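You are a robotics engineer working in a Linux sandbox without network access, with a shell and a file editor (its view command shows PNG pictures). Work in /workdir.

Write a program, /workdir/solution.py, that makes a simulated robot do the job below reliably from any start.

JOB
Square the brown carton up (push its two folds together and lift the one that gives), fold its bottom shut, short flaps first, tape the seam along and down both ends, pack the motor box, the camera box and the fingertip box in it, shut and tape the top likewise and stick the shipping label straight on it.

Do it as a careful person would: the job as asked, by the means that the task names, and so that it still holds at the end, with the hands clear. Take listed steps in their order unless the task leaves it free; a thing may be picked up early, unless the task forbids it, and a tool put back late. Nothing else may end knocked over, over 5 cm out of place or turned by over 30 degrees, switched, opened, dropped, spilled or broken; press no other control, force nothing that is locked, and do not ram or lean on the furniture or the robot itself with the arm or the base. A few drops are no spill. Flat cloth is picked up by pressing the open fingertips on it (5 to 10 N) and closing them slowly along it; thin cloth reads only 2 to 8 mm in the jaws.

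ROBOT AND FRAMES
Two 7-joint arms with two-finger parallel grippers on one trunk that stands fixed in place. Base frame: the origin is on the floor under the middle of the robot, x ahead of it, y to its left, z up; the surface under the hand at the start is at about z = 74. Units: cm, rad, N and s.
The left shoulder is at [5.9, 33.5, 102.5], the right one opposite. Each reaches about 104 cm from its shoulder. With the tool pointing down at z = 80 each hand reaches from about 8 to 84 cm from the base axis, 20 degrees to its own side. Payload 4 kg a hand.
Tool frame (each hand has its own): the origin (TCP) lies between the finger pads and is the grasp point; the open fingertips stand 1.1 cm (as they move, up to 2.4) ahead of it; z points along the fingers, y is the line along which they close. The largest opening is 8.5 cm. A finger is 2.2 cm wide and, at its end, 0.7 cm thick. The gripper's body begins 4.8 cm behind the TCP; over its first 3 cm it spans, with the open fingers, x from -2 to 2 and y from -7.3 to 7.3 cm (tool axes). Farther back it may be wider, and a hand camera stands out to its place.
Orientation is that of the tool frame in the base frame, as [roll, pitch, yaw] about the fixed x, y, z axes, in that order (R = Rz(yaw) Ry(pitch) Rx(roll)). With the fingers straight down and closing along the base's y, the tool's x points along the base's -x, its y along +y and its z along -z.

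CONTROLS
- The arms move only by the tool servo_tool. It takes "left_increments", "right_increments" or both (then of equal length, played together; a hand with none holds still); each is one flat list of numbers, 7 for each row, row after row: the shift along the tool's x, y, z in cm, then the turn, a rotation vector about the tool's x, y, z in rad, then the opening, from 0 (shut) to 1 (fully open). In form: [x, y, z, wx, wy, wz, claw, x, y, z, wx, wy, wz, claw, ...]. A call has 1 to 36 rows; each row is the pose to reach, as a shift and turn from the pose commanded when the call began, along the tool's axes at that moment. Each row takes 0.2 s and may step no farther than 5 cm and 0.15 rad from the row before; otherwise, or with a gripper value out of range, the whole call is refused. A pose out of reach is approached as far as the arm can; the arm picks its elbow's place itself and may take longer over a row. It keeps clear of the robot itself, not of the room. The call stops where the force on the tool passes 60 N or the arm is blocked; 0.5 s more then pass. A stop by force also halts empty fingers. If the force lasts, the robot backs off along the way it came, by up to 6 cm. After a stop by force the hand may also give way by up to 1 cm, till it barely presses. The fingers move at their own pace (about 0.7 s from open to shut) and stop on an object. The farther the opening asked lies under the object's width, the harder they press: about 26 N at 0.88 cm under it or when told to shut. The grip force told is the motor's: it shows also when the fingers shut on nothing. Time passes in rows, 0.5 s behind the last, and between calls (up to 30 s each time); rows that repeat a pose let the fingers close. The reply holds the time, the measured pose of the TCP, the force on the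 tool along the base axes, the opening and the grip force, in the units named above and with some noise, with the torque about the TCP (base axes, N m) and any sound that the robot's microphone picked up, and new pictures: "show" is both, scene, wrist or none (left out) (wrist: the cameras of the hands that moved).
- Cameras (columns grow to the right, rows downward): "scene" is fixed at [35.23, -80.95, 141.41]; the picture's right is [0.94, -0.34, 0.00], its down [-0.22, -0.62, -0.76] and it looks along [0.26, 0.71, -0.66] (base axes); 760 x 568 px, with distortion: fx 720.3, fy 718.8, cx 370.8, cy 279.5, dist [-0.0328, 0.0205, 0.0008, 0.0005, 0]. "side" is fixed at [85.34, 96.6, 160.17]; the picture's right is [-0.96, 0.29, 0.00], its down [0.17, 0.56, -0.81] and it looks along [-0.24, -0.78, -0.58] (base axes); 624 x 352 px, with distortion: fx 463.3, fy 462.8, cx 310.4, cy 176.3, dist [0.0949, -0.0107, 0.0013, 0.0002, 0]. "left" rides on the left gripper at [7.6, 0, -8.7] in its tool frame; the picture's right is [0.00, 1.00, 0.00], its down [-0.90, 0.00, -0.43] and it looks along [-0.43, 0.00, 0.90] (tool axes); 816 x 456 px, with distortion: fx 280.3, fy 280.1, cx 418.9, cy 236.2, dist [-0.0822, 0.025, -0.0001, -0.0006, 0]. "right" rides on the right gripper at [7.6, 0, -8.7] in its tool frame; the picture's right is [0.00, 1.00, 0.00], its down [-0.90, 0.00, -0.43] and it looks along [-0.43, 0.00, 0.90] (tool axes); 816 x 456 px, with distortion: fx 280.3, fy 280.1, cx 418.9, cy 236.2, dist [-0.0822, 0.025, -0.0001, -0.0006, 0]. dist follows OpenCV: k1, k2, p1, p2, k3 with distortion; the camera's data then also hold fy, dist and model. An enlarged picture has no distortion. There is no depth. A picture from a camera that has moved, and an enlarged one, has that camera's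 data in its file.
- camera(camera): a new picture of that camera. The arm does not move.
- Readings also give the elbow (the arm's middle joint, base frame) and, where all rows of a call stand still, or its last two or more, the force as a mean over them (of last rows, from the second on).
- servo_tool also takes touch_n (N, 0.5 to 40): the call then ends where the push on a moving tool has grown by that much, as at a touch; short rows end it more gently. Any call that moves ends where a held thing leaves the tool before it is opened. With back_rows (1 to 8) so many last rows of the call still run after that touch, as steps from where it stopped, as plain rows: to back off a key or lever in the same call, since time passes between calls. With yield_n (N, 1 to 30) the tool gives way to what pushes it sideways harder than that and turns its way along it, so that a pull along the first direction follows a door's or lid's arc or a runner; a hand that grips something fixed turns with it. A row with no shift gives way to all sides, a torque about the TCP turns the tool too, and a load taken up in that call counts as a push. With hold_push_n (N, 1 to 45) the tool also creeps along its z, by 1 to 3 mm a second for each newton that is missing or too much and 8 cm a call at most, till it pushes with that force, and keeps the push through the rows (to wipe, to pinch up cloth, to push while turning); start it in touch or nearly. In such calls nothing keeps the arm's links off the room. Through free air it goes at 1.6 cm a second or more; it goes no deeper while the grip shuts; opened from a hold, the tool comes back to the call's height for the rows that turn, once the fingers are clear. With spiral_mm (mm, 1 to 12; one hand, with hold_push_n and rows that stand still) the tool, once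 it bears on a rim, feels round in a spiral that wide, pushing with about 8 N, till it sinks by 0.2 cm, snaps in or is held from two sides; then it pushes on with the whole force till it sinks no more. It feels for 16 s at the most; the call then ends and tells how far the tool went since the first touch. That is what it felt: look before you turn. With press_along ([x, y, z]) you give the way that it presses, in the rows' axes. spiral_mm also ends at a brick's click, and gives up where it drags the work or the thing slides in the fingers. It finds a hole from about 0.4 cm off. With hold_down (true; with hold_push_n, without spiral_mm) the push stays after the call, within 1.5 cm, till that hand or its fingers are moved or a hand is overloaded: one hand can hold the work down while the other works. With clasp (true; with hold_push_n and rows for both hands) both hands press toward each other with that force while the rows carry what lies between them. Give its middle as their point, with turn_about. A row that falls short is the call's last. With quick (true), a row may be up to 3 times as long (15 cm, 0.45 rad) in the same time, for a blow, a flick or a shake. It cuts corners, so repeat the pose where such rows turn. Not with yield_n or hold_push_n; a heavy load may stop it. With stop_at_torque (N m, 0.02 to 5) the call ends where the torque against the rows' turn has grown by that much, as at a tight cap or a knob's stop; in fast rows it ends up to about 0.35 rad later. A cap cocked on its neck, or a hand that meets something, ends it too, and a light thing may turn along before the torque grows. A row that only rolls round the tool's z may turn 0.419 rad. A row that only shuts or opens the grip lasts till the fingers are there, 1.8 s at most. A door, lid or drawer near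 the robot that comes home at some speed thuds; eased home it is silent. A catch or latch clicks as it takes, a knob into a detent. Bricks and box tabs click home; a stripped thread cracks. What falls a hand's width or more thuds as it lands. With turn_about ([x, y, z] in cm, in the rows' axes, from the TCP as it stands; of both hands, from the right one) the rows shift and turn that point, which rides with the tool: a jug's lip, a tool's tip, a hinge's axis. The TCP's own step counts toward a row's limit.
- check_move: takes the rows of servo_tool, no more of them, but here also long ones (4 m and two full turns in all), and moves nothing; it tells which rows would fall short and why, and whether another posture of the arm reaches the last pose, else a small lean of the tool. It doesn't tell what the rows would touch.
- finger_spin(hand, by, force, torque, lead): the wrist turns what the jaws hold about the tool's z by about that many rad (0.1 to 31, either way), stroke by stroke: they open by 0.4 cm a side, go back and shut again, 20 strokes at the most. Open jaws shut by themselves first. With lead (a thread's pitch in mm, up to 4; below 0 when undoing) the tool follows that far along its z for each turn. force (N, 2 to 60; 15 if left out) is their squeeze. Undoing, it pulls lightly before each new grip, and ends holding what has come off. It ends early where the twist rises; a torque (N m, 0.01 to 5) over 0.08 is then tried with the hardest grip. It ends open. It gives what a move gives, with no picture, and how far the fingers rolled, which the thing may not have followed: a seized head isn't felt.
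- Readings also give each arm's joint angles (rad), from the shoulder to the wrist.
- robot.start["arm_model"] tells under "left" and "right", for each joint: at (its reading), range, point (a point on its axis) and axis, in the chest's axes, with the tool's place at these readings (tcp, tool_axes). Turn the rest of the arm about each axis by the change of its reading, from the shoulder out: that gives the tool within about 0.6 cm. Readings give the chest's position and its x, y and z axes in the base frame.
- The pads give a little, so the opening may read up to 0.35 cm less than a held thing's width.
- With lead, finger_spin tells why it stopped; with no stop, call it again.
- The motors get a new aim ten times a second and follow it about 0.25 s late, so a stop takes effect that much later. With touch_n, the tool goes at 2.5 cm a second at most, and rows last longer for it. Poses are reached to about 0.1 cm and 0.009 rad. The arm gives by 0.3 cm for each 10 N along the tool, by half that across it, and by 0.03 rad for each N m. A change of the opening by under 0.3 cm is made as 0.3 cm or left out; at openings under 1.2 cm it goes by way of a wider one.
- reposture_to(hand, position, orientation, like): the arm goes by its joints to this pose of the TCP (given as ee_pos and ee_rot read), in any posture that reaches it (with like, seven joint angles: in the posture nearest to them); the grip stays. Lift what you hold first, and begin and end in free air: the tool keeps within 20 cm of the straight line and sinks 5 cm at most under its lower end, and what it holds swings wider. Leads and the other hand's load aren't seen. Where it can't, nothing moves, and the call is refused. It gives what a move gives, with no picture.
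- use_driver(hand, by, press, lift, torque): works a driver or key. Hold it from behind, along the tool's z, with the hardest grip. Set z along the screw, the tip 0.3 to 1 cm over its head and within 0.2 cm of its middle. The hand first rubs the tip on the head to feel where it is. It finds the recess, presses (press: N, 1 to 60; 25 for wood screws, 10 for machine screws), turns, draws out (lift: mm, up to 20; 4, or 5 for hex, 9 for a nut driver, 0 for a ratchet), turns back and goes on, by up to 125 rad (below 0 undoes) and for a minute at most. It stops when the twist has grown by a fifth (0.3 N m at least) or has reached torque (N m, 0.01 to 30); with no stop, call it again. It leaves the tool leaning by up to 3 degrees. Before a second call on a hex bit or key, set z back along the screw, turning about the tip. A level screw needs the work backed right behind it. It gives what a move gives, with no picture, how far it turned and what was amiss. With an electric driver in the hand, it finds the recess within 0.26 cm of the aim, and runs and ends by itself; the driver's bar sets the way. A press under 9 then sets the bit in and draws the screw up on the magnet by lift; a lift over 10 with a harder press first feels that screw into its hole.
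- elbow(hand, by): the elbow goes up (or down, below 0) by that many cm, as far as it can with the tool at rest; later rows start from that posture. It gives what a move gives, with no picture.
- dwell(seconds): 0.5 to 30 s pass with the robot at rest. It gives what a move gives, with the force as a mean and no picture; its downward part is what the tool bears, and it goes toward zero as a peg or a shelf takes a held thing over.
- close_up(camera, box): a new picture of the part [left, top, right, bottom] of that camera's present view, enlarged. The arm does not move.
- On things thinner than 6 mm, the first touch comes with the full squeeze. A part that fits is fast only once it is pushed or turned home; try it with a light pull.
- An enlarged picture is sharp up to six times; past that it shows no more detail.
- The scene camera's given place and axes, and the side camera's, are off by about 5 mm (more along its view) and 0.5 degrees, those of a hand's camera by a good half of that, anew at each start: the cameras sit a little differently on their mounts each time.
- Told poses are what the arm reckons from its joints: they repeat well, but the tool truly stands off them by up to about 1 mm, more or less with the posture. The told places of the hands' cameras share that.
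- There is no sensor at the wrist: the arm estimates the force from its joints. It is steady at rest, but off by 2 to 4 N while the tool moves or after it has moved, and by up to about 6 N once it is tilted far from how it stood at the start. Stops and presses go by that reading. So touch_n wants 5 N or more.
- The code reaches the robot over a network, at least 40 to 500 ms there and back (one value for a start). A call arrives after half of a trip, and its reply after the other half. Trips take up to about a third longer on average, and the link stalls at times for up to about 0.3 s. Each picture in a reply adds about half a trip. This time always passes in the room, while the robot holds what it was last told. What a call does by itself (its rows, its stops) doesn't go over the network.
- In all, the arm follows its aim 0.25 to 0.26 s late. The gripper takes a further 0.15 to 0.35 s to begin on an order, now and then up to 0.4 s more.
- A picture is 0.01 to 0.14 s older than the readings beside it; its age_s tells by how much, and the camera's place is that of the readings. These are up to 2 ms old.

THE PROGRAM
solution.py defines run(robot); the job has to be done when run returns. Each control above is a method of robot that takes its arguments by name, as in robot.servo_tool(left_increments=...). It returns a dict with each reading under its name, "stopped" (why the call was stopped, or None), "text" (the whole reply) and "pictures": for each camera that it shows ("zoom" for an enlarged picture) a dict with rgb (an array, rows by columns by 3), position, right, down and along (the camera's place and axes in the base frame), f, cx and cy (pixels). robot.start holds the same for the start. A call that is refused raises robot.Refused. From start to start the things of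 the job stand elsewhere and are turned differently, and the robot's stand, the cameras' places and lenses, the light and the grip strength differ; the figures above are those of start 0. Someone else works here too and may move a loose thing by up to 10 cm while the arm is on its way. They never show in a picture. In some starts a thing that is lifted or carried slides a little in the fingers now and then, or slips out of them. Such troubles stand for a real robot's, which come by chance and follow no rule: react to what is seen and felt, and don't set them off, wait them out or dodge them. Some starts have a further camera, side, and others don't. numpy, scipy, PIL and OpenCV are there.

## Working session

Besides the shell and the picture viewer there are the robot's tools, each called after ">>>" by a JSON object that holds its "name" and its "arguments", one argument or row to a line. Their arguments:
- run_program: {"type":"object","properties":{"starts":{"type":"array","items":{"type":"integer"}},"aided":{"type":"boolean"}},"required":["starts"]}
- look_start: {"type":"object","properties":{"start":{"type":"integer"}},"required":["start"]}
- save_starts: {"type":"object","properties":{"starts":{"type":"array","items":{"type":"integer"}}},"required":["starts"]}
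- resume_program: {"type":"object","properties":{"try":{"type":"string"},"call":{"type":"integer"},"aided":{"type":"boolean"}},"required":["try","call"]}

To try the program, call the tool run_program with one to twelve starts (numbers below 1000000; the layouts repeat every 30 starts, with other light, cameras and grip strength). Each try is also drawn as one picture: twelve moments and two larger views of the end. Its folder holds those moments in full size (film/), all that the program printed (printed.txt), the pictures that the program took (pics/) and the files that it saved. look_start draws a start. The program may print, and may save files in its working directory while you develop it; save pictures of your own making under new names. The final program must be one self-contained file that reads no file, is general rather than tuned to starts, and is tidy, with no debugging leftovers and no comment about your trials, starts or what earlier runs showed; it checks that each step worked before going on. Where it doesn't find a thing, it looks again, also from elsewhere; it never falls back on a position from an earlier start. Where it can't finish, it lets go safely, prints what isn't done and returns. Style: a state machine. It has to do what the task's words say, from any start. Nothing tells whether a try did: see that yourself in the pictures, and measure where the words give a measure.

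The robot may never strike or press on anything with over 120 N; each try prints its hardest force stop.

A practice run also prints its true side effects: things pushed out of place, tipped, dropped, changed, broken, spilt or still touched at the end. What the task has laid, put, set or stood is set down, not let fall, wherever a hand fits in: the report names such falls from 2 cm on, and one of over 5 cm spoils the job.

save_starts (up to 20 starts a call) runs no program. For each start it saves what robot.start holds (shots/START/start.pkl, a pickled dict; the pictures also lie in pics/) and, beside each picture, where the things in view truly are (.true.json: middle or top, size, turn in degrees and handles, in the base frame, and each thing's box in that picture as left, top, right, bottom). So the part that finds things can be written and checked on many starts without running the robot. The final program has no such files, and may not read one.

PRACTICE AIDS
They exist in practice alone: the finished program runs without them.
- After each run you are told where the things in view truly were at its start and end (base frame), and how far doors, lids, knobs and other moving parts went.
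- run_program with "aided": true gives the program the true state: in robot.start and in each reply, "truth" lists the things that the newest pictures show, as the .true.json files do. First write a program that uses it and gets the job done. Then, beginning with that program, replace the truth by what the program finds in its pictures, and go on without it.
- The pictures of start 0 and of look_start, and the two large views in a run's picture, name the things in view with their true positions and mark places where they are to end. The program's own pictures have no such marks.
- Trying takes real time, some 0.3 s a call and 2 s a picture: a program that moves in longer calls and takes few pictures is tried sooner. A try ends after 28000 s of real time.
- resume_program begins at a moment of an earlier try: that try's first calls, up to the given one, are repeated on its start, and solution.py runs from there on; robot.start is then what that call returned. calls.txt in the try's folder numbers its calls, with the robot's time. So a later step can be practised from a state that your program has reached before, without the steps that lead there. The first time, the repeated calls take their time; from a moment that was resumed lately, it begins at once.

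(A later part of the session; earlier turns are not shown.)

```bash
cd /workdir; cat parts/e_paths.py | tail -n +121; sed -n 1,230p parts/f_job.py
```

```text
    return [start._replace(**dict(zip(("x", "y", "yaw", "roll"), values))) for values in np.linspace(start[:4], goal[:4], 7)]


def carry_options(hand, start, goal):
    """Two fingertips on each end wall lift the carton, roll it and set it down."""
    roll, options = goal.roll - start.roll, []
    frames = [(carton.centre, yawed(carton.yaw), carton.roll - start.roll) for carton in carry_stages(start, goal)]
    for lean, (splay, camera) in product((-85, -70, -55, -40, -25), ((35, 1), (45, 1), (56, 1), (50, -1), (60, -1))):
        def clasp(stage, half, lift):
            centre, R, rolled = frames[stage]
            out, back = R[:, 1] * SIDE[hand], R @ rot(Y, lean + rolled + (max(-roll, 0) if roll else 45)) @ Z
            tool = aimed(-back * cos(splay) - out * sin(splay), out * camera)
            return edge_at(centre + out * half + Z * lift, tool, -out, 0.5)

        options.append((0, [clasp(0, 14.5, 13), clasp(0, 14, 0), clasp(0, 10.7, 0), *(clasp(stage, 10.7, 2) for stage in range(7)),
                            clasp(6, 10.7, 0.7), clasp(6, 10.7, -0.2), clasp(6, 14, 0), clasp(6, 14.5, 13)]))
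    return options


def on_flap(hinge, out, angle, radius, R, short):
    """A fingertip on the outside of a flap that stands at that angle from upright."""
    return tips_at(hinge + (Z * cos(angle) - out * sin(angle)) * radius + (out * cos(angle) + Z * sin(angle)) * 1.35, R, short=short)


def short_flap_options(hand, carton, angle):
    """A fingertip folds a short flap that far in, so that its crease takes a set."""
    out, options = carton.u * SIDE[hand], []
    hinge, angles = carton.at(up=5.3) + out * 11, [-20, *np.linspace(0, angle, 9), *np.linspace(angle, 50, 5)[1:]]
    for tilt in (0, 10):
        path = [on_flap(hinge, out, a, 6.5, rot(carton.u, -tilt) @ leaning(out, np.interp(a, [0, 90, 120, 140, 160], [45, 20, 15, 7, 0])), 0.8) for a in angles]
        options.append((tilt / 10, [above(path[0], 10), *path, above(path[-1], 12)]))
    return options


def long_flap_options(hand, carton, u, angle, cameras=(1,)):
    """A fingertip folds a long flap down and lets it rise again: the left hand the near one, the right hand the far one."""
    out, options = -carton.v * SIDE[hand], []
    hinge = carton.at(u * SIDE[hand], up=5.1) + out * 9.2
    angles = [-20, 0, 15, 30, 50, 70, angle, 70, 35]
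    for lean, tilt, camera in product((0, 12, -12), (14, 26), cameras):
        R = rot(carton.v, -tilt * SIDE[hand]) @ leaning(out, lean + (30 if hand == "left" else 0), camera)
        path = [on_flap(hinge, out, a, np.interp(a, [-20, 0, 15, 30, 90], [7.6, 7.8, 7.3, 6.8, 5.5]), R, 1.0) for a in angles]
        options.append((abs(lean) / 20 + tilt / 25, [above(path[0], 9), *path, above(path[-1], 9)]))
    return options


def short_flap_hold(carton):
    """The open right hand presses both short flaps down, on the far half of the opening."""
    down = tips_at(carton.at(v=4, up=SHORT_HINGE + 0.55), aimed(-Z, -carton.v), 1.0)
    return [above(down, 13), above(down, 4), down]


def hold_options(carton, spots, turns, leans, cameras, opening, depth):
    """The left fingertips press on the shut flaps; the hand leans to the left, and by `turn` to the far side."""
    options = []
    for (u, v), turn, lean, camera in product(spots, turns, leans, cameras):
        down = resting_on(carton.at(u, v, SHUT_TOP - depth), leaning(yawed(-turn) @ carton.u, lean, camera), opening)
        options.append((abs(lean - leans[0]) / 20 + abs(v - spots[0][1]) / 3, [above(down, 6 + 7 * opening), above(down, depth + 1.2), down]))
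    return options


def hand_on_gun(grip):
    """The right hand's place and orientation in the gun's own axes."""
    return np.array([grip.along, -1.75, grip.high]), leaning(-X, grip.lean, -1)


def holding_gun(origin, axes, grip, opening=0.0):
    p, R = hand_on_gun(grip)
    return Pose(origin + axes @ p, axes @ R, opening)


def gun_taking(place, grip, opening):
    down = holding_gun(*frame_of(place, GUN_LEVEL), grip, opening)
    return [above(down, 17), above(down, 5), down]


def gun_load(grip):
    p, R = hand_on_gun(grip)
    return np.c_[(GUN_BALLS[:, :3] - p) @ R, GUN_BALLS[:, 3]]


def taping(carton, way, grip):
    path = []
    for u, up, slope in way:
        x, y = -carton.u * cos(slope) - Z * sin(slope), Z * cos(slope) - carton.u * sin(slope)
        axes = np.stack([x, y, np.cross(x, y)], 1)
        path.append(holding_gun(carton.at(u, up=SHUT_TOP + up) - axes @ ROLLER, axes, grip))
    return path


def holding_box(name, place, lean, offset, margin, raised=0.0):
    """A hand round a box, its camera along the box's x and leaning that way, `margin` wider open than the box."""
    _, width, height = BOXES[name]
    origin, R = frame_of(place, TABLE + raised + height - 0.3)
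    return Pose(origin + R[:, 0] * offset, leaning(R[:, 0], lean), (width + margin) / STROKE)


def pull_options(point, shift):
    """A fingertip presses on a point and draws it along."""
    options = []
    for (way, lean), roll in product([(0, 0), *product((90, 135, 180, 225, 270), (25,))], range(0, 360, 45)):
        down = resting_on(point - Z * 0.35, leaning(yawed(way) @ X, lean) @ rot(Z, roll))
        options.append((lean / 25, [above(down, 12), above(down, 1.5), down, shifted(down, shift), shifted(down, shift + Z * 12)]))
    return options


def box_load(name, lean, offset):
    length, width, height = BOXES[name]
    centres = [(x - offset, 0, 0.3 - height / 2) for x in np.array([-1, 0, 1]) * (length / 2 - 1.5)]
    return np.c_[np.array(centres) @ leaning(X, lean), np.full(3, width / 2 + 0.5)]


def holding_label(edge, way, back, up, pitch, turn, camera, opening):
    """A hand whose flat jaws hold the label's near strip; the tips are `back` before and `up` above a point."""
    fingers = way * cos(pitch) - Z * sin(pitch)
    R = aimed(fingers, np.cross(Z, way) * camera) @ rot(Y, turn * camera)
    return Pose(edge - way * back + Z * up - R[:, 2] * finger_reach(0), R, opening)


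def label_taking(place, turn, camera):
    origin, R = frame_of(place, FEEDER_TOP + 0.15)
    return [holding_label(origin - R[:, 0] * (LABEL_LENGTH / 2 - 1.5), R[:, 0], back, up, pitch, turn, camera, opening)
            for back, up, pitch, opening in ((5, 9, 15, 0.3), (4, 1, 15, 0.3), (0, 0, 15, 0.3), (-0.3, 2, 25, 0), (1, 5, 25, 0), (6, 9, 25, 0), (7, 15, 25, 0))]


def label_laying(middle, way, turn, camera):
    return [holding_label(middle + way * LABEL_LENGTH / 2, way, back, up, pitch, turn, camera, opening)
            for back, up, pitch, opening in ((7.5, 14, 25, 0), (7.5, 6.7, 25, 0), (8.6, 4.5, 25, 0), (9.3, 2.8, 25, 0), (9.6, 1.8, 28, 0),
                                             (14, 2.2, 28, 0.25), (16, 12, 28, 0.25))]


def press_options(points, out):
    """A fingertip presses on some points in turn."""
    options = []
    for turn, lean, camera in product((0, 40, -40), (25, 12), (1, -1)):
        R = leaning(yawed(turn) @ out, lean, camera)
        downs = [resting_on(point - Z * 0.6, R) for point in points]
        path = [pose for down in downs for pose in (above(down, 1.8), down, above(down, 1.8))]
        options.append((abs(turn) / 80, [above(path[0], 9), *path, above(path[-1], 9)]))
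    return options


# --------------------------------------------------------------------------------------------------- job

# Where both arms reach all round the carton with ease.
HANDY = np.array([49.0, -18.0, 14.0])
SHIFTS = (0, 3, 6, 9)
FLAPS = dict.fromkeys(("left", "right", "near", "far"), 8)
STEPS = ["square the carton", "fold the bottom shut", "tape the bottom", *(f"pack the {name}" for name in BOXES),
         "shut the top", "tape the top", "stick the label on"]


def moved(first, second, period=360):
    """Whether two places differ by more than looking twice would explain."""
    return np.hypot(first.x - second.x, first.y - second.y) > 1.2 or abs(wrap(first.yaw - second.yaw, period)) > 8


def skewed(carton, skew):
    """The lying carton with its walls at another angle and its lowest wall where it is."""
    x, y, _ = carton.at(HALF_V * (cos(carton.skew) - cos(skew)))
    return carton._replace(x=x, y=y, skew=skew)


def opened_up(flat, shift):
    x, y, _ = flat.at(-shift)
    return skewed(flat._replace(x=x, y=y), 28)


class Job:
    """The state machine. Each state looks first, acts, and returns the next state; on Trouble it is tried again."""

    def __init__(self, robot):
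        self.rig = Rig(robot)
        self.mounts, self.gains = dict.fromkeys(HANDS, np.zeros(6)), dict.fromkeys(HANDS, np.ones(3))
        self.bench, self.carton, self.places, self.packed = None, None, {}, {}
        self.held, self.grip = {}, None
        self.gun_home, self.strips, self.taped = None, [], False
        self.visits, self.troubles, self.troubled, self.done = Counter(), Counter(), False, []

    def run(self, state="survey"):
        while state:
            try:
                self.visits[state] += 1
                if self.visits[state] > 16:
                    break
                state, self.troubled = getattr(self, state)(), False
            except (Trouble, self.rig.robot.Refused) as trouble:
                print(f"{state}: {trouble}")
                key = state, len(self.done)
                self.troubles[key] += 1
                self.troubled = True
                self.back_off()
                if self.troubles[key] > 3:
                    break
        self.let_go()
        missing = [step for step in STEPS if step not in self.done]
        print("Not done: " + ", ".join(missing) + "." if missing else "The carton is packed, taped and labelled.")

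    def finished(self, step):
        if step not in self.done:
            self.done.append(step)

    def emptied(self, hand):
        self.held.pop(hand, None)
        self.rig.load[hand] = NO_LOAD

    # Keeping clear

    def things(self, *but):
        return [solid for name, place in self.places.items() if name not in but and name not in self.held.values()
                for solid in blocks_of(name, place)]

    def around(self, *but):
        """The blocks of everything but the carton and the things named."""
        return self.bench.blocks + self.things(*but)

    def everything(self, *but):
        return self.around(*but) + [self.carton.bounds()]

    def back_off(self):
        """Draws the hands back and up from wherever they were interrupted."""
        for hand in HANDS:
            self.rig.resync(hand)
            pose = self.rig.aim[hand]
            if pose.p[2] < 108:
                back = shifted(pose, -pose.R[:, 2] * 2)
                for _ in range(2):
                    if not self.rig.move({hand: [back, above(back, min(16, 109 - pose.p[2]))]}, cm=2):
                        break

    def let_go(self):
        """Puts down what is still held and takes both hands away from the work."""
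        try:
            if self.held.get("right") == "gun":
                self.return_gun()
            for hand in HANDS if self.carton else ():
                self.rig.park(hand, self.everything())
        except (Trouble, self.rig.robot.Refused) as trouble:
            print(f"clearing away: {trouble}")

    # Looking

    def snap(self, hand, load_hidden=True):
        picture = self.rig.note(self.rig.robot.camera(camera=hand))["pictures"][hand]
        view = View(picture, np.vstack([self.rig.balls(each, self.rig.load[each] if load_hidden else NO_LOAD) for each in HANDS]))
        view.calibrate(self.mounts[hand], self.gains[hand])
        return view

    def look(self, options, blocks=None):
        """Pictures from the best of the options given for one hand or both."""
        blocks = blocks or self.everything()
        if len(options) == 2:
            plans = self.rig.plan_both(options, blocks)
        else:
            plans = {hand: self.rig.plan(hand, choices, blocks, load=self.rig.load[hand]) for hand, choices in options.items()}
        self.rig.begin(plans, blocks, settle=False)
        return [self.snap(hand) for hand in options]

    def watch(self, *guesses, **steps):
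        """Looks at the carton from both sides and measures its place and the angles named in `steps`."""
        for azimuth, elevation, distance in ((105, 52, 42), (135, 62, 48)):
            views = self.look({hand: sights(self.carton.centre, self.carton.yaw + SIDE[hand] * azimuth, elevation, distance)
                               for hand in HANDS if hand not in self.held})
            match = Match(views, Carton.shape, self.things())
            fits = [match.fit(guess, {"x": 3, "y": 3, "yaw": 8, **steps}, 6) for guess in guesses or [self.carton]]
            carton = max(fits, key=lambda fit: match.tally(fit)[0] if -5 < fit.skew < 135 else -np.inf)
            if match.agreement(carton) > 0.88:
                self.carton = carton
                return views
        raise Trouble("the carton is not seen as it should be")

    def confirm(self, *hands):
        """A last look from where the hands stand ready: the carton must still be where it was measured."""
        match = Match([self.snap(hand) for hand in hands or HANDS], Carton.shape, self.things())
        carton = match.fit(self.carton, {"x": 2, "y": 2, "yaw": 6}, 3, hold=600)
        if moved(carton, self.carton):
            self.carton = carton
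            raise Trouble("the carton has been moved")

    def make_sure(self, name, hand):
        """A last look from where a hand stands ready: the thing must still be where it was found."""
        known = self.places[name]
        if not self.see(name, [self.snap(hand)]) or moved(known, self.places[name], 180 if name in BOXES else 360):
            raise Trouble(f"the {name} has been moved")

    def look_for(self, name):
        """Finds a thing anew: from above its last place, then from farther off and other sides."""
        last = self.places[name]
        hand = "left" if last.y > self.carton.y else "right"
        for azimuth, elevation, distance in ((160, 74, 32), (100, 65, 44), (200, 60, 44)):
            views = self.look({hand: sights(np.array([last.x, last.y, KINDS[name].level]), SIDE[hand] * azimuth, elevation, distance)})
            if self.see(name, views):
                return self.places[name]
        raise Trouble(f"the {name} is not seen")

    def see(self, name, views):
        """Updates a thing's place from pictures; False if they do not show it."""
        hiding = self.carton.blocks() if self.carton else []
        if name in BOXES:
            hiding += [solid for other in ("gun", "label") if other in self.places for solid in blocks_of(other, self.places[other])]
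        place = find(name, views, hiding)
        if place:
            self.places[name] = place
            if name == "label":
                self.places["feeder"] = place
        return place is not None

    def look_round(self):
        """Brings the places of the loose things up to date; those not seen keep their last place."""
        for hand, names in (("left", [name for name in ("label", *BOXES) if name in self.places]), ("right", ["gun"])):
            middle = np.mean([(*self.places[name][:2], TABLE + 3) for name in names], 0)
            views = self.look({hand: sights(middle, SIDE[hand] * 120, 72, 42)})
            for name in names:
                self.see(name, views)

    def survey(self):
        """Looks over the bench from several sides, finds how the cameras sit on their mounts, and finds the things."""
        rig, again = self.rig, self.visits["survey"] - 1
        unknown = [MAST, block((80, 0, 88), np.eye(3), (42, 200, 30)), block((45, 0, 80), np.eye(3), (60, 200, 14))]
        rig.play({hand: [opened(above(rig.aim[hand], max(0, 107 - rig.aim[hand].p[2])), 1.0)] for hand in HANDS})
        views = {hand: [self.snap(hand)] for hand in HANDS}
        for x, azimuth, elevation, roll in ((42, 180, 78, 180), (52, 170, 58, 180), (48, 90, 74, 0)):
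            options = {hand: [option for option in sights(np.array([x, y + again * 5 * (-1) ** again, 76.0]), SIDE[hand] * azimuth, elevation, 47, (roll,))]
                       for hand, y in (("left", 10), ("right", -42))}
            for hand, view in zip(HANDS, self.look(options, unknown)):
                views[hand].append(view)
        self.mounts, self.gains = find_mounts(views), {hand: colour_gain(views[hand]) for hand in HANDS}
        for hand in HANDS:
            for view in views[hand]:
                view.calibrate(self.mounts[hand], self.gains[hand])
        views = views["left"] + views["right"]
        self.bench, self.places = find_bench(views), {}
        unseen = [name for name in ("gun", "label", *BOXES) if not self.see(name, views)]
        roll = find_tape_roll(views)
        if roll:
            self.places["tape roll"] = roll
        carton = find_flat_carton(views, self.things())
        unseen += ["bench"] * (self.bench is None) + ["carton"] * (carton is None)
        if unseen:
            raise Trouble("not seen: " + ", ".join(unseen))
        self.carton = carton
        return "place_flat"

    # Squaring the carton

    def placings(self, carton, places, wanted, front=0.5):
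        """The cost of standing a carton at places: too near other things, or over the bench's edge."""
        gap, nearest = carton.gaps(places, self.around())
        return crowding(gap, wanted) + 3 * np.maximum(self.bench.front + front - nearest, 0)

    def opening_costs(self, places):
        """Rough costs (places, SHIFTS) of opening the flat carton at places and sliding it right meanwhile."""
        flat, u = self.carton, np.c_[-sin(places[:, 2]), cos(places[:, 2]), np.zeros(len(places))]

        def finger_gaps(reach, heights):
            balls = [[[*on_bench(place + along * reach + [aside, 0, 0], height), 1.3] for height in heights]
                     for aside in (-3, 0, 3) for place, along in zip(places, u)]
            return gap_to_blocks(np.array(balls), self.around()).reshape(3, -1).max(0)

        cost = self.placings(flat, places, 2) + crowding(finger_gaps(22.7, (1.5, 4)), 2) + crowding(finger_gaps(-22.7, (1.5, 4)), 2)
        totals = []
        for shift in SHIFTS:
            front = places + u * (9.1 - shift)
            totals.append(self.placings(flat._replace(skew=135), front + u * 6.5, 2.5) + self.placings(flat._replace(skew=22), front - u * 8.6, 2.5)
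                          + crowding(finger_gaps(-21.5 - shift, (7.5,)), 2) + np.linalg.norm(front[:, :2] - HANDY[:2], axis=1) ** 2 / 100 + shift / 12)
        return (cost + np.abs(places[:, 2]) / 10)[:, None] + np.transpose(totals)

    def opening_plans(self, flat, shift):
        return self.rig.plan_both({hand: opening_options(hand, flat, shift) for hand in HANDS}, self.around(), tried=5)
```

```bash
cd /workdir; sed -n 231,530p parts/f_job.py
```

```text
    def best_opening(self, places, tries):
        """The best way to open and square the flat carton at one of some places: its cost, the carton there, and the shift."""
        def cost_at(way):
            flat = self.carton.moved_to(way)
            return cost_of(lambda: self.opening_plans(flat, way[3]), lambda: self.squaring_plans(opened_up(flat, way[3])))

        ways = np.array([(*place, shift) for place in places for shift in SHIFTS])
        cost, row = best_place(ways, self.opening_costs(places).ravel(), cost_at, tries, 7)
        return cost, self.carton.moved_to(ways[row or 0]), ways[row or 0, 3]

    def place_flat(self):
        """Drags the flat carton to where there is room to open it, unless it lies there."""
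        if self.visits["place_flat"] > 1:
            self.watch()
        here = self.best_opening(np.array([self.carton[:3]]), 3)[0]
        if here < 7 + 2 * self.visits["place_flat"]:
            return "open_up"
        places = np.array(list(product(np.arange(self.bench.front + 15, self.bench.front + 23, 1.2), np.arange(-44, -12, 1.2), (-6, 0, 6))))
        cost, goal, _ = self.best_opening(places, 6)
        if min(here, cost) == np.inf:
            raise Trouble("there is no room to open the carton")
        if here < cost + 1.5 * self.visits["place_flat"]:
            return "open_up"
        plans = self.rig.plan_both({hand: drag_options(hand, self.rig.arms[hand].shoulder, self.carton, goal) for hand in HANDS}, self.around())
        self.start(plans)
        self.play(plans, 1, 2)
        self.play(plans, 2, 3, cm=0.5, rest=1)
        self.play(plans, 3, 4, cm=1.2, rad=0.04)
        self.carton = goal
        self.play(plans, 4, 5)
        return "place_flat"

    def start(self, plans):
        """Brings the hands to the starts of their plans and makes sure of the carton."""
        self.rig.begin(plans, self.everything())
        self.confirm(*plans)

    def play(self, plans, first, end=None, **options):
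        self.rig.play({hand: plan.path[first:end] for hand, plan in plans.items()}, **options)

    def open_up(self):
        """Pushes the two folds together and lifts the right one, which gives."""
        if self.visits["open_up"] > 1:
            self.watch(self.carton._replace(skew=FLAT), self.carton._replace(skew=25), skew=8)
            if self.carton.skew > 16:
                return "square"
            self.carton = self.carton._replace(skew=max(self.carton.skew, FLAT))
        cost, _, shift = self.best_opening(np.array([self.carton[:3]]), 3)
        if cost == np.inf:
            return "place_flat"
        plans = self.opening_plans(self.carton, shift)
        self.start(plans)
        self.play(plans, 1, 2, cm=3)
        self.play(plans, 2, 7, cm=0.5, rad=0.05)
        self.play(plans, 7, 12, cm=1.2, rad=0.06, rest=5)
        self.play(plans, 12, 16, cm=1.2, rad=0.06)
        self.carton = opened_up(self.carton, shift)
        self.play(plans, 16)
        return "square"

    def squaring_plans(self, carton):
        swept = [solid for skew in np.linspace(carton.skew, 135, 4) for solid in skewed(carton, skew).blocks()[5:8]]
        return self.rig.pair({"left": self.rig.rate("left", overbend_options("left", carton), self.around() + swept, tried=12),
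                              "right": self.rig.rate("right", overbend_options("right", carton), self.around())})

    def square(self):
        """Folds the walls far past square and holds them there, since they spring back, until they rest square."""
        self.watch(*(skewed(self.carton, skew) for skew in (30, 60, 90)), skew=12)
        if self.carton.skew < 16:
            return "open_up"
        if self.carton.skew > 86:
            self.finished("square the carton")
            return "turn"
        plans = self.squaring_plans(self.carton)
        self.start(plans)
        self.play(plans, 1, 2, cm=2.5)
        self.play(plans, 2, 3, cm=0.6, rest=1)
        self.play(plans, 3, 10, cm=1.2, rest=2)
        for pose in between(*plans["right"].path[9:11], 7):
            if np.linalg.norm(self.rig.force("right")) < 13:
                self.rig.play({"right": [pose]}, rest=2)
        self.rig.wait(5)
        self.play(plans, 11, 13, cm=1.5)
        self.carton = skewed(self.carton, 90)
        self.play(plans, 13, cm=3)
        return "square"

    # Turning it over

    def station(self, roll, *works):
        """The best place for the carton in that attitude; works make the plans for what is to be done with it there."""
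        carton = self.carton._replace(roll=roll)
        places = np.array(list(product(np.arange(38, 60, 2.0), np.arange(-38, -6, 2.0), (0, 8, 16))))
        rough = self.placings(carton, places, 8, 2.5) + (((places - HANDY) / [10, 12, 16]) ** 2).sum(1)

        def cost_at(place):
            goal = carton.moved_to(place)
            swept = max(self.placings(stage, [stage[:3]], 2, -9)[0] for stage in carry_stages(self.carton, goal)[1:-1])
            return swept + cost_of(*(partial(work, goal) for work in (*works, partial(self.carry_plans, self.carton))))

        cost, row = best_place(places, rough, cost_at, 8, 3.5 + 3.5 * len(works))
        if row is None:
            raise Trouble("there is no place to work on the carton")
        return carton.moved_to(places[row])

    def carry_plans(self, start, goal):
        return self.rig.plan_both({hand: carry_options(hand, start, goal) for hand in HANDS}, self.around(), tried=10)

    def carry(self, goal):
        plans = self.carry_plans(self.carton, goal)
        self.start(plans)
        self.play(plans, 1, 2)
        self.play(plans, 2, 3, cm=0.7, rest=2)
        self.carton = goal
        self.play(plans, 3, 11, cm=1.5, rad=0.08)
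        self.play(plans, 11, 12, cm=0.3)
        self.rig.release({hand: plan.path[12:13] for hand, plan in plans.items()}, cm=0.7)
        self.play(plans, 13)

    def turn(self):
        """Rolls the carton by quarter turns till the end to be worked on is up."""
        wanted = -90 if self.carton.sealed else 90
        if self.carton.sealed:
            views = self.watch()
            self.carton = Match(views, Carton.shape, self.things()).fit(as_tape_tells(views, self.carton), {"x": 1, "y": 1, "yaw": 3, **FLAPS})
        elif self.visits["turn"] > 1:
            self.watch(self.carton, self.carton._replace(roll=90 - self.carton.roll))
        if self.carton.roll == wanted:
            return "pack" if self.carton.sealed else "fold_short"
        roll = self.carton.roll + np.sign(wanted) * 90
        works = {90: (self.taping_plans, self.bottom_plans, self.short_plans), 0: (),
                 -90: (self.taping_plans, self.top_plans, self.packing_plans, self.short_plans)}
        self.make_room(lambda carton: self.carry_plans(carton, carton._replace(roll=roll)))
        self.carry(self.station(roll, *works[roll]))
        return "turn"

    def make_room(self, *works):
        """Moves the carton to a better place if the arms can hardly do some works on it where it stands."""
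        if cost_of(*(partial(work, self.carton) for work in works)) > 14 * len(works) + 4 * self.visits["make_room"]:
            self.visits["make_room"] += 1
            self.carry(self.station(self.carton.roll, *works))
            self.watch()

    # Folding the flaps

    def short_plans(self, carton):
        return self.rig.plan_both({hand: short_flap_options(hand, carton, 120 if carton.sealed else 163) for hand in HANDS}, self.around())

    def fold_short(self):
        """Folds both short flaps at once, so that the carton stays put; the bottom's so far that they stay in."""
        sealed = self.carton.sealed
        self.watch(left=15, right=15)
        if min(self.carton.left, self.carton.right) > (52 if sealed else 88):
            return "fold_top" if sealed else "fold_bottom"
        self.make_room(self.short_plans)
        plans = self.short_plans(self.carton)
        self.start(plans)
        self.play(plans, 1, 2)
        self.play(plans, 2, 11, cm=1.3)
        self.rig.wait(3)
        self.carton = self.carton.folded(63 if sealed else 95, 0)
        self.play(plans, 11, cm=2.5)
        return "fold_short"

    def flaps_folded(self):
        self.watch(near=15, far=15)
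        return min(self.carton.near, self.carton.far) > 38

    def bottom_plans(self, carton):
        return self.rig.plan_both({hand: long_flap_options(hand, carton, 1.5, 96) for hand in HANDS}, self.around())

    def fold_bottom(self):
        """Folds both long flaps at once over the short ones."""
        if self.visits["fold_bottom"] > 1 and self.flaps_folded():
            self.finished("fold the bottom shut")
            return "fetch_gun"
        self.make_room(self.bottom_plans)
        plans = self.bottom_plans(self.carton)
        self.start(plans)
        self.play(plans, 1, 2)
        self.play(plans, 2, 8, cm=1.3)
        self.rig.wait(2)
        self.carton = self.carton.folded(92, 50)
        self.play(plans, 8, cm=2.5)
        return "fold_bottom"

    def top_plans(self, carton):
        """Plans for the left hand at the near flap, the right one on the short flaps, and the right one at the far flap."""
        hold, nears = short_flap_hold(carton), long_flap_options("left", carton, 4, 95)
        plans = self.rig.plan_both({"left": [(cost, path[:2] + path[1:8]) for cost, path in nears],
                                    "right": [(0, hold + [opened(hold[-1], 0.62)] * 5 + [opened(hold[0], 0.62)])]}, self.around())
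        far = self.rig.plan("right", long_flap_options("right", carton, 5, 95, (1, -1)), self.around(), beside=plans["left"].balls[-1])
        return {"near": plans["left"]._replace(path=nears[plans["left"].index][1]), "hold": plans["right"], "far": far}

    def fold_top(self):
        """The right hand holds the short flaps down while the left folds and pins the near flap; then it folds the far one."""
        if self.visits["fold_top"] > 1 and self.flaps_folded():
            self.finished("shut the top")
            return "fetch_gun"
        self.make_room(self.top_plans)
        rig, carton = self.rig, self.carton
        near, hold, far = self.top_plans(carton).values()
        self.start({"left": near, "right": hold})
        rig.play({"left": near.path[1:2], "right": hold.path[1:2]})
        rig.play({"right": hold.path[2:3]}, cm=1, rest=1)
        rig.grip("right", 0.62)
        rig.play({"left": near.path[2:8]}, cm=1.3, rest=1)
        self.carton = carton.folded(90, 0)._replace(near=90)
        rig.release({"right": hold.path[-1:]}, cm=2)
        if not rig.travel("right", far, self.everything()):
            raise Trouble("the right hand finds no way behind the far flap")
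        rig.play({"right": far.path[:2]})
        rig.play({"right": far.path[2:8]}, cm=1.3)
        rig.wait(2)
        self.carton = carton.folded(88, 50)
        rig.play({"left": near.path[8:], "right": far.path[8:]}, cm=2)
        return "fold_top"

    # Taping

    def fetch_gun(self):
        """Takes the tape gun by its handle."""
        rig = self.rig
        if not self.taped:
            self.make_room(self.taping_plans)
        plan = rig.plan("right", [(0, gun_taking(self.look_for("gun"), GUN_GRIP, 0.7))], self.everything("gun"))
        rig.begin({"right": plan}, self.everything())
        rig.play({"right": plan.path[1:2]})
        self.make_sure("gun", "right")
        path = gun_taking(self.places["gun"], GUN_GRIP, 0.7)
        rig.play({"right": path[1:]}, cm=1.5, rest=1)
        if not 1.3 < rig.grip("right", 0) < 2.6:
            rig.grip("right", 0.7)
            raise Trouble("the tape gun's handle is not in the jaws")
        self.held["right"], self.grip, rig.load["right"] = "gun", GUN_GRIP, gun_load(GUN_GRIP)
        self.gun_home = self.gun_home or self.places["gun"]
        rig.move({"right": [opened(above(path[-1], 22), 0)]}, cm=3)
        return "return_gun" if self.taped else "tape"

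    def measure_grip(self):
        """Measures how the gun sits in the jaws; False if it is gone."""
        rig = self.rig
        view, pose = self.snap("right", load_hidden=False), rig.pose("right")
        if rig.width("right") < 1:
            self.emptied("right")
            return False

        def shape_of(grip):
            p, R = hand_on_gun(grip)
            return placed(GUN_SHAPE, pose.p - pose.R @ R.T @ p, pose.R @ R.T)

        match = Match([view], shape_of)
        guess = max((self.grip._replace(lean=self.grip.lean + turn) for turn in range(-30, 46, 5)), key=match.agreement)
        self.grip = match.fit(guess, {"lean": 3, "along": 0.6, "high": 0.3}, 4, hold=200)
        rig.load["right"] = gun_load(self.grip)
        return True

    def gun_sits_well(self):
        return self.measure_grip() and abs(self.grip.lean - GUN_GRIP.lean) < 9 and abs(self.grip.along - GUN_GRIP.along) < 1.5

    def bear(self, inward, wanted, give, free):
        """Moves the roller in or out till it presses as hard as wanted, and tells how far in it went."""
        rig, start, depth = self.rig, self.rig.aim["right"], 0
        for _ in range(7):
            missing = wanted + (rig.force("right") - free) @ inward
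            if abs(missing) < wanted / 4:
                return depth
            depth += np.clip(missing * give, -0.35, 0.35)
            rig.play({"right": [shifted(start, inward * depth)]}, rest=2)
        if missing > wanted / 2:
            raise Trouble("the roller does not meet the carton")
        return depth

    def tape(self):
        """Lays one strip up the right end, along the seam and down the left end, while the left hand holds the carton."""
        if not self.gun_sits_well():
            return "return_gun"
        if self.troubled or self.strips:
            self.watch(near=12, far=12)
        rig, carton = self.rig, self.carton
        gun, ahead, beside, behind = self.taping_plans(carton, self.grip).values()
        rig.begin({"left": ahead, "right": gun}, self.everything())
        self.confirm("left")
        self.hold_down(ahead)
        self.carton = carton.folded(90, 90)

        def roll(stretch, shift=0, cm=1.0):
            rig.play({"right": [shifted(pose, shift) for pose in taping(carton, TAPE_WAY[stretch], self.grip)]}, cm=cm, rad=0.06, rest=2)

        def press_on_top(stretch, wanted, give):
            longer = self.bear(-Z, wanted, give, free) / sin(TAPE_WAY[stretch][-1][2])
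            self.grip = self.grip._replace(along=self.grip.along + longer)

        if not self.gun_sits_well():
            rig.release({"left": ahead.path[:1]}, cm=2)
            return "return_gun"
        roll("near", cm=3)
        free = rig.force("right")
        roll("start")
        shift = carton.u * self.bear(carton.u, 6.5, 0.13, free)
```

```bash
cd /workdir; sed -n 531,841p parts/f_job.py; cat dev/harness.py
```

```text
        roll("foot", shift)
        rig.sounds.clear()
        roll("up", shift)
        press_on_top("up", 11, 0.025)
        roll("first third")
        self.hold_down(beside, instead_of=ahead)
        press_on_top("first third", 10, 0.04)
        roll("second third")
        press_on_top("second third", 9, 0.05)
        roll("last third")
        self.hold_down(behind, instead_of=beside)
        roll("over", cm=0.7)
        shift = -carton.u * self.bear(-carton.u, 7.5, 0.1, free)
        roll("down", shift)
        self.strips.append(not any("snap" in sound for sound in rig.sounds))
        roll("cut", shift)
        off, up = taping(carton, TAPE_WAY["away"], self.grip)
        rig.play({"right": [off]}, cm=1)
        rig.release({"left": behind.path[:1]}, cm=2)
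        rig.park("left", self.everything())
        rig.move({"right": [up]}, cm=3)
        self.taped = self.strips[-1] or len(self.strips) > 1
        return "return_gun" if self.taped else "tape"

    def hold_down(self, plan, instead_of=None):
        rig = self.rig
        if instead_of:
            rig.release({"left": [above(instead_of.path[-1], 7)]}, cm=2)
            rig.grip("left", 0)
            if not rig.travel("left", plan, self.everything()):
                raise Trouble("the left hand finds no way to its next hold")
        rig.play({"left": plan.path[:1]}, rest=2)
        rig.play({"left": plan.path[1:2]}, cm=2.5)
        rig.play({"left": plan.path[2:]}, cm=0.6, rest=1)

    def taping_plans(self, carton, grip=GUN_GRIP):
        """Plans for the gun, and for the left hand's three holds."""
        rig, blocks = self.rig, self.around("gun")
        ends = dict(zip(TAPE_WAY, 3 * (np.cumsum([len(way) for way in TAPE_WAY.values()]) - 1)))
        guns = rig.rate("right", [(0, taping(carton, sum(TAPE_WAY.values(), []), grip))], blocks, gun_load(grip))
        stretches = np.s_[ends["first third"]::-6], np.s_[ends["first third"]:ends["last third"] + 1:2], np.s_[ends["last third"]:-3:6]
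        ways = []
        for gun in guns[:6:2]:
            plans = {"gun": gun}
            for (name, hold), stretch in zip(TAPE_HOLDS.items(), stretches):
                found = rig.rate("left", hold_options(carton, **hold), blocks, beside=np.vstack(gun.balls[stretch]), tried=10)
                if not found:
                    break
                plans[name] = found[0]
            else:
                ways.append((sum(plan.cost for plan in plans.values()), plans))
                if ways[-1][0] < 9:
                    break
        if not ways:
            raise Trouble("the arms have no way to tape the carton")
        return min(ways, key=lambda way: way[0])[1]

    def return_gun(self):
        """Lays the tape gun back where it was taken from; one that has slipped from the jaws is picked up again."""
        rig = self.rig
        if not self.measure_grip():
            return "fetch_gun"
        plan = rig.plan("right", [(0, gun_taking(self.gun_home, self.grip, 0))], self.everything())
        rig.begin({"right": plan}, self.everything())
        if not self.measure_grip():
            return "fetch_gun"
        _, near, down = gun_taking(self.gun_home, self.grip, 0)
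        rig.play({"right": [near]}, cm=3, rest=1)
        rig.move({"right": [above(down, -2)]}, cm=0.5, touch_n=9)
        rig.grip("right", 0.7)
        self.emptied("right")
        self.places["gun"], self.gun_home = self.gun_home, None
        rig.release({"right": [above(rig.aim["right"], 16)]})
        return "check_tape" if self.taped else "fetch_gun"

    def check_tape(self):
        """The flaps must stay shut, and the tape must show along the seam and down both ends."""
        views, self.taped = self.watch(near=12, far=12), False
        if min(self.carton.near, self.carton.far) < 76:
            return "fetch_gun"
        self.carton = self.carton._replace(near=90, far=90)
        if tape_shows(views, self.carton) is None:
            ends = {hand: self.carton.at(SIDE[hand] * HALF_U, up=2) for hand in HANDS}
            views += self.look({hand: sights(ends[hand], self.carton.yaw + SIDE[hand] * 100, 40, 30) for hand in HANDS})
        if not tape_shows(views, self.carton):
            return "fetch_gun"
        self.strips = []
        if self.carton.sealed:
            self.finished("tape the top")
            return "take_label"
        self.carton = self.carton._replace(sealed=True).folded(0, 0)
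        self.finished("tape the bottom")
        self.look_round()
        return "turn"

    # Packing

    def pick_options(self, name, holds):
        """Options for holds (lean, offset) on a box from either end; the index of an option is twice that of its hold."""
        place, options = self.places[name], []
        for (lean, offset), turn in product(holds, (0, 180)):
            down = holding_box(name, place._replace(yaw=place.yaw + turn), lean, offset, 1.8)
            options.append((abs(offset) / 1.5 + abs(lean) / 30, [above(down, 14), above(down, 7), down]))
        return options

    def pick_plans(self, hand, name, holds):
        """The best plan to pick a box up for each hold that can be had."""
        plans = self.rig.rate(hand, self.pick_options(name, holds), self.everything(name), tried=2 * len(holds))
        return {holds[plan.index // 2]: plan for plan in reversed(plans)}

    def slot_plans(self, hand, name, holds, carton):
        """The best plan to set a box into its slot, and its place there, for each hold that allows it."""
        (u, choices), options, ends = SLOTS[name], [], []
        for (lean, offset), v, turn in product(holds, choices, (0, 180)):
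            place = Place(*carton.at(u, v)[:2], carton.yaw + turn)
            down = holding_box(name, place, lean, offset, 0.9, CARTON_FLOOR)
            options.append((0, [above(down, 21.5), above(down, 10), above(down, 1.2), down]))
            ends.append(((lean, offset), place))
        inside = [above_floor for other, place in self.packed.items() for above_floor in blocks_of(other, place)]
        walls = [solid for k, solid in enumerate(carton.blocks()) if not 4 <= k < 8]
        plans = self.rig.rate(hand, options, self.around(name) + walls + inside, tried=len(options))
        return {ends[plan.index][0]: (plan, ends[plan.index][1]) for plan in reversed(plans)}

    def packing_plans(self, carton):
        """Plans for the left hand, which is nearest to the boxes, at the slots that are hardest to reach."""
        plans = {}
        for name in ("motor box", "camera box"):
            ways = [plan for plan, _ in self.slot_plans("left", name, [(0, 0), (13, 0)], carton).values()]
            plans[name] = min(ways, key=lambda plan: plan.cost, default=Plan(6, None, None, None, None))
        return plans

    def pack(self):
        """Picks the next box up; one that no hand can take straight to its slot is first drawn to a better place."""
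        name = next((name for name in BOXES if name not in self.packed), None)
        if name is None:
            return "fold_short"
        if self.visits["pack"] > 1:
            self.watch(**FLAPS)
        self.look_for(name)
        holds = list(product((0, 7, 13), (0, 1.2, -1.2)))
        slots = {hand: self.slot_plans(hand, name, holds, self.carton) for hand in HANDS}
        easiest = {hand: min(plan.cost for plan, _ in slots[hand].values()) for hand in HANDS if slots[hand]}
        if not easiest:
            self.carry(self.station(self.carton.roll, self.packing_plans))
            return "pack"
        ways = [(plan.cost + slots[hand][hold][0].cost, hand, hold, plan)
                for hand in easiest for hold, plan in self.pick_plans(hand, name, holds).items() if hold in slots[hand]]
        cost, hand, hold, plan = min(ways, key=lambda way: way[0], default=(np.inf, None, None, None))
        if cost > min(easiest.values()) + 7 + 5 * self.visits[name]:
            self.visits[name] += 1
            self.pull_free(name, [hand for hand in easiest if easiest[hand] < min(easiest.values()) + 3])
            return "pack"
        self.pick(hand, name, hold, plan)
        return "stow"

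    def pick(self, hand, name, hold, plan):
        rig = self.rig
        rig.begin({hand: plan}, self.everything())
        rig.play({hand: plan.path[1:2]})
        self.make_sure(name, hand)
        down = min((path[-1] for _, path in self.pick_options(name, [hold])), key=lambda pose: np.linalg.norm(pose.R - plan.path[-1].R))
        rig.play({hand: [above(down, 4)]})
        rig.play({hand: [down]}, cm=1, touch_n=14)
        if abs(rig.grip(hand, 0) - BOXES[name][1]) > 0.6:
            rig.grip(hand, down.opening)
            raise Trouble(f"the {name} is not in the jaws")
        self.held[hand], self.grip, rig.load[hand] = name, hold, box_load(name, *hold)
        rig.move({hand: [opened(above(down, 14), 0)]}, cm=3)

    def still_holds(self, hand):
        """Whether the box is still in the jaws; if not, it is looked for on the bench again."""
        if self.rig.width(hand) < BOXES[self.held[hand]][1] - 1:
            self.emptied(hand)
        return hand in self.held

    def set_down(self, hand, plan):
        """Lowers the held box along a plan till it touches, lets go and leaves the same way."""
        rig, path = self.rig, plan.path
        rig.move({hand: [opened(pose, 0) for pose in path[:-1]]}, cm=2.5)
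        if not self.still_holds(hand):
            raise Trouble("a box has slipped from the jaws")
        rig.move({hand: [opened(above(path[-1], -0.4), 0)]}, cm=0.4, touch_n=7)
        if rig.pose(hand).p[2] > path[-1].p[2] + 2:
            raise Trouble("a box has met something on its way down")
        rig.grip(hand, path[-1].opening)
        self.emptied(hand)
        rig.release({hand: path[-2::-1]}, cm=3)

    def stow(self):
        """Sets the held box into its slot and looks that it lies there."""
        hand, name = next(iter(self.held.items()), (None, None))
        if not name or not self.still_holds(hand):
            return "pack"
        if self.troubled:
            self.watch(**FLAPS)
        plan, place = self.slot_plans(hand, name, [self.grip], self.carton).get(self.grip, (None, None))
        if plan is None:
            raise Trouble(f"the {name} cannot be brought to its slot")
        self.rig.begin({hand: plan}, self.everything(), settle=False)
        self.confirm(OTHER[hand], hand)
        self.set_down(hand, plan)
        self.places[name] = place
        if self.lies_inside(name, [self.snap(hand)]) or self.lies_inside(name, self.look({hand: sights(self.carton.centre, 180, 78, 42)})):
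            self.finished(f"pack the {name}")
        return "pack"

    def lies_inside(self, name, views):
        place = spot(name, views, raised=CARTON_FLOOR)
        if place and np.all(np.abs((frame_of(place, 0)[0] - self.carton.centre) @ yawed(self.carton.yaw))[:2] < [HALF_V - 1, HALF_U - 1]):
            self.packed[name] = place
            del self.places[name]
        return name in self.packed

    def pull_free(self, name, takers):
        """Draws a box along, by a fingertip on its top, to a spot where one of the hands named can take it."""
        rig, place, (length, width, height) = self.rig, self.places[name], BOXES[name]
        blocks, (origin, R) = self.everything(name), frame_of(place, TABLE + height)
        shifts = np.array([yawed(way) @ X * reach for way in range(0, 360, 20) for reach in (4, 7, 11, 16)])
        rim = origin - Z + np.array(list(product(np.linspace(-0.5, 0.5, 5) * length, (-width / 2, 0, width / 2), (0,)))) @ R.T
        swept = rim + shifts[:, None, None] * np.linspace(0, 1, 9)[:, None, None]
        gaps = gap_to_blocks(np.pad(swept, [(0, 0)] * 3 + [(0, 1)]), blocks)
        costs = np.where((gaps.min(1) > np.minimum(gaps[:, 0] - 0.1, 0.7)) & (swept[:, -1, :, 0].min(1) > self.bench.front + 2), 0, np.inf)
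        grips = [holding_box(name, place._replace(yaw=place.yaw + turn), 0, 0, 1.8) for turn in (0, 180)]
        costs += crowding(np.max([gap_to_blocks(hand_balls(grip.p + shifts, grip.R, grip.opening), blocks) for grip in grips], 0), 3.5)
        spans = np.min([np.linalg.norm(origin + shifts + Z * WRIST - rig.arms[hand].shoulder, axis=1) for hand in takers], 0)
        costs += np.maximum(spans - 60, 0) / 3 + np.maximum(36 - spans, 0) / 3 + np.linalg.norm(shifts, axis=1) / 15
        options = [(costs[k] + cost, path) for k in np.argsort(costs)[:3] for cost, path in pull_options(origin, shifts[k]) if costs[k] < np.inf]
        ways = [(plan, hand) for hand in HANDS if options for plan in rig.rate(hand, options, blocks)[:1]]
        if not ways:
            raise Trouble(f"no hand can get at the {name}")
        plan, hand = min(ways, key=lambda way: way[0].cost)
        rig.begin({hand: plan}, self.everything())
        self.make_sure(name, hand)
        self.play({hand: plan}, 1, 2)
        self.play({hand: plan}, 2, 3, cm=0.4, rest=1)
        self.play({hand: plan}, 3, 4, cm=0.8)
        self.places[name] = Place(*(origin + plan.path[3].p - plan.path[2].p)[:2], place.yaw)
        self.play({hand: plan}, 4)

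    # Labelling

    def label_place(self):
        """The middle of the label's place, on the far flap, and the way that the label points from the left hand."""
        return self.carton.at(v=3.6, up=SHUT_TOP + 0.05), -self.carton.u

    def take_label(self):
        """Pinches the label's overhanging end and peels it off the feeder."""
        rig, known = self.rig, self.look_for("label")
        holds = list(product((0, 15, -15, 30, -30), (1, -1)))
        takes = rig.rate("left", [(abs(turn) / 20, label_taking(known, turn, camera)) for turn, camera in holds], self.everything("label", "feeder"))
        lays = rig.rate("left", [(0, label_laying(*self.label_place(), *hold)) for hold in holds], self.around())
        costs = {plan.index: plan.cost for plan in reversed(lays)}
        plan = min((plan for plan in takes if plan.index in costs), key=lambda plan: plan.cost + costs[plan.index], default=None)
        if plan is None:
            raise Trouble("the left hand has no way to the label")
        rig.begin({"left": plan}, self.everything())
        self.make_sure("label", "left")
        path = label_taking(known, *holds[plan.index])
        rig.play({"left": path[1:2]}, cm=3)
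        rig.play({"left": path[2:3]}, cm=1)
        rig.grip("left", 0)
        rig.play({"left": path[3:4]}, cm=0.4, rad=0.04)
        rig.play({"left": path[4:5]}, cm=0.5)
        rig.play({"left": path[5:]}, cm=1.2, rest=2)
        if rig.width("left") < 0.02:
            raise Trouble("the label is not in the jaws")
        del self.places["label"]
        self.held["left"], self.grip = "label", holds[plan.index]
        tips = path[-1].p + path[-1].R[:, 2] * finger_reach(0)
        rig.load["left"] = np.array([[*((tips + yawed(known.yaw) @ [5, aside, -4] - path[-1].p) @ path[-1].R), 4] for aside in (-2.5, 2.5)])
        return "lay_label"

    def lay_label(self):
        """Lays the label down from its far end, which the right hand presses while the left one lets go."""
        if self.troubled:
            self.watch()
        rig, (middle, way) = self.rig, self.label_place()
        lay = rig.plan("left", [(0, label_laying(middle, way, *self.grip))], self.around())
        press = rig.plan("right", press_options([middle + way * 3.7], way), self.around(), beside=np.vstack(lay.balls[::3]))
        rig.begin({"left": lay, "right": press}, self.everything())
        self.confirm("right")
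        rig.play({"left": lay.path[1:2]}, cm=2, rest=2)
        rig.play({"left": lay.path[2:5]}, cm=0.6, rest=1)
        rig.play({"right": press.path[1:2]})
        rig.play({"right": press.path[2:3]}, cm=0.4, rest=2)
        rig.grip("left", 0.25)
        self.emptied("left")
        rig.release({"left": lay.path[5:6]}, cm=0.5)
        rig.play({"left": lay.path[6:]})
        rig.release({"right": press.path[3:]}, cm=2)
        return "press_label"

    def press_label(self):
        """Presses the label down all along, and looks that it lies straight on the shut carton."""
        rig, (middle, way) = self.rig, self.label_place()
        plan = rig.plan("right", press_options([middle + way * along for along in (3.7, 0, -3.7)], way), self.around())
        rig.begin({"right": plan}, self.everything())
        rig.play({"right": plan.path[1:2]})
        rig.play({"right": plan.path[2:-1]}, cm=0.6)
        rig.play({"right": plan.path[-1:]})
        views = self.look({hand: sights(middle, SIDE[hand] * 120, 65, 34) for hand in HANDS})
        label = label_on(views, self.carton)
        if label is None or abs(wrap(label.yaw - self.carton.yaw - 90, 180)) > 8:
            print("The label does not lie straight on the carton.")
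        else:
            self.finished("stick the label on")
        return None


def run(robot):
    Job(robot).run()


# ---- dev harness
import sys, traceback, time
RESUME = None
_LOG = []
def print(*a):
    _LOG.append(' '.join(str(x) for x in a))
    with open('log.txt', 'a') as f: f.write(_LOG[-1] + '\n')
def _r(x, n=1): return np.round(np.array(x, float), n).tolist()
class Spy:
    def __init__(s, robot, n=0):
        s.r, s.start, s.Refused, s.n, s.truth, s.pics, s.clock = robot, dict(robot.start), robot.Refused, n, {}, 0, 0
    def __getattr__(s, name):
        def call(**k):
            who = [f.name + ':%d' % (f.lineno - getattr(Job, f.name).__code__.co_firstlineno) for f in traceback.extract_stack() if f.name in _STATES]
            try: r = getattr(s.r, name)(**k)
            except s.Refused as e:
                print('   REFUSED', name, str(e)[:200]); raise
            s.n += 1; s.clock = r.get('clock', s.clock)
            for t in r.get('truth') or []: s.truth[t['name']] = t
            if name == 'camera':
                s.pics += 1; print('  #%d pic%d %s' % (s.n, s.pics, k['camera']))
            else:
                hs = [h for h in HANDS if h + '_increments' in k or k.get('hand') == h]
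                heard = [l for l in r['text'].split('\n') if l.startswith('heard')]
                print('  #%d %.0fs %s %s' % (s.n, r['clock'], who[-1] if who else '', 'S' if name == 'servo_tool' else name[:4]),
                      *['%s%s F%s w%.2f' % (h[0], _r(r[h + '_ee_pos']), _r(r[h + '_force'], 0), r[h + '_gripper_width']) for h in hs],
                      *heard, ('STOP ' + r['stopped'][:150]) if r['stopped'] else '')
            return r
        return call
_STATES = {'survey', 'place_flat', 'open_up', 'square', 'turn', 'fold_short', 'fold_bottom', 'fold_top', 'fetch_gun', 'tape', 'return_gun', 'check_tape',
           'pack', 'stow', 'take_label', 'lay_label', 'press_label', 'carry', 'pick', 'set_down', 'pull_free', 'back_off', 'let_go', 'watch', 'look_for', 'look_round'}
_STATES = {n for n in _STATES if hasattr(Job, n)}
_MAIN = _STATES - {'carry', 'pick', 'set_down', 'pull_free', 'back_off', 'let_go', 'watch', 'look_for', 'look_round'}
def _short(t): return '%s(%s)' % (type(t).__name__, ' '.join('%.1f' % v for v in t)) if t is not None else None
def _truth_carton(spy):
    T = spy.truth; out = []
    for n, t in T.items():
        if n.startswith('brown carton ') and 'now' in t: out.append(''.join(w[0] for w in n.split()[2:]) + ':%.0f' % t['now'])
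    c = [np.array(T[n]['centre']) for n in ('brown carton', 'brown carton back wall') if n in T]
    return (_r(np.mean(c, 0)) if len(c) == 2 else '?'), _r(T['brown carton']['yaw'] + 90) if 'brown carton' in T else '', ' '.join(sorted(out))
def _hook(job, spy):
    np.set_printoptions(precision=6, threshold=10 ** 6, linewidth=10 ** 6)
    def wrap_state(name):
        f = getattr(job, name)
        def g(*a, **k):
            if sys._getframe(1).f_code.co_name == 'run':
                st = {k_: v for k_, v in job.__dict__.items() if k_ != 'rig' and not callable(v)}
                st['visits'] = Counter(st['visits']); st['visits'][name] -= 1
                rig = dict(aim=job.rig.aim, load=job.rig.load, reading={k_: v for k_, v in job.rig.reading.items() if k_ not in ('pictures', 'truth', 'text', 'arm_model')})
                open('state_%03d_%s.txt' % (spy.n, name), 'w').write(repr(dict(job=st, rig=rig, n=spy.n, state=name, start={k_: spy.start[k_] for k_ in ('arm_model', 'chest position', 'chest axes')})))
                print('== %s  call %d  t %.0f  cpu %.0f' % (name, spy.n, spy.clock, time.process_time()))
            return f(*a, **k)
        setattr(job, name, g)
    for name in _MAIN: wrap_state(name)
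    def after(name, say):
        f = getattr(job, name, None)
        def g(*a, **k):
            spy.truth = {} if name == 'watch' else spy.truth
            try: r = f(*a, **k)
            except Trouble:
                print('  >', name, 'TROUBLE', say(None, *a)); raise
            print('  >', name, say(r, *a)); return r
        if f: setattr(job, name, g)
    names = {'gun': 'red tape gun', 'label': 'shipping label'}
    def seen(r, n, *a):
        t = spy.truth.get(names.get(n, n))
        return '%s %s %s true %s' % (n, r, _short(job.places.get(n) or job.packed.get(n)), t and (_r(t['centre']), t['yaw']))
    after('watch', lambda r, *a: '%s true %s' % (_short(job.carton), _truth_carton(spy)))
    after('see', seen); after('lies_inside', seen)
    after('station', lambda r, *a: _short(r)); after('measure_grip', lambda r, *a: '%s %s' % (r, _short(job.grip)))
    after('confirm', lambda r, *a: '')
    fit, agree = Match.fit, Match.agreement
    def agreement(m, state):
        a = agree(m, state); print('  > agreement %.2f %s' % (a, _short(state))); return a
    Match.agreement = agreement
    travel = job.rig.travel
    def tr(hand, plan, blocks):
        if len(plan.path) > 1: print('  > plan %s #%d cost %.1f' % (hand, plan.index, plan.cost))
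        return travel(hand, plan, blocks)
    job.rig.travel = tr
    for fn in _WATCHED:
        def wrapf(f, fn=fn):
            def g(*a, **k):
                r = f(*a, **k); print('  >', fn, _r(r, 2) if isinstance(r, np.ndarray) else r.front if isinstance(r, Bench) else _short(r) if isinstance(r, tuple) else r); return r
            return g
        if fn in globals(): globals()[fn] = wrapf(globals()[fn])
    snap = job.snap
    def sn(*a, **k):
        v = snap(*a, **k); np.save('balls_%03d.npy' % spy.pics, v.robot_balls); return v
    job.snap = sn
_WATCHED = ('tape_contrasts', 'label_on', 'find_bench', 'find_flat_carton', 'tape_shows')
def run(robot):
    spy = Spy(robot); state = 'survey'
    if RESUME:
        S = eval(RESUME, {**globals(), 'array': lambda x, shape=None, dtype=float: np.array(x, dtype).reshape(shape or np.shape(x)), 'float64': np.float64, 'nan': np.nan}); spy.n = S['n']; state = S['state']
        spy.start = {**S['rig']['reading'], **S['start']}
    job = Job(spy)
    if RESUME:
        job.__dict__.update(S['job']); job.rig.aim, job.rig.load = S['rig']['aim'], S['rig']['load']; job.troubles = Counter()
    _hook(job, spy)
    if STOP_AT:
        def stop(): raise SystemExit
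        setattr(job, STOP_AT, stop)
    try: job.run(state)
    except SystemExit: print('stopped for dev')
    except Exception: print(traceback.format_exc())
    sys.stdout.write('\n'.join([l[:110] for l in _LOG if not l.startswith((' ', '=='))][-5:])[-420:] + '\n')
STOP_AT = None
```

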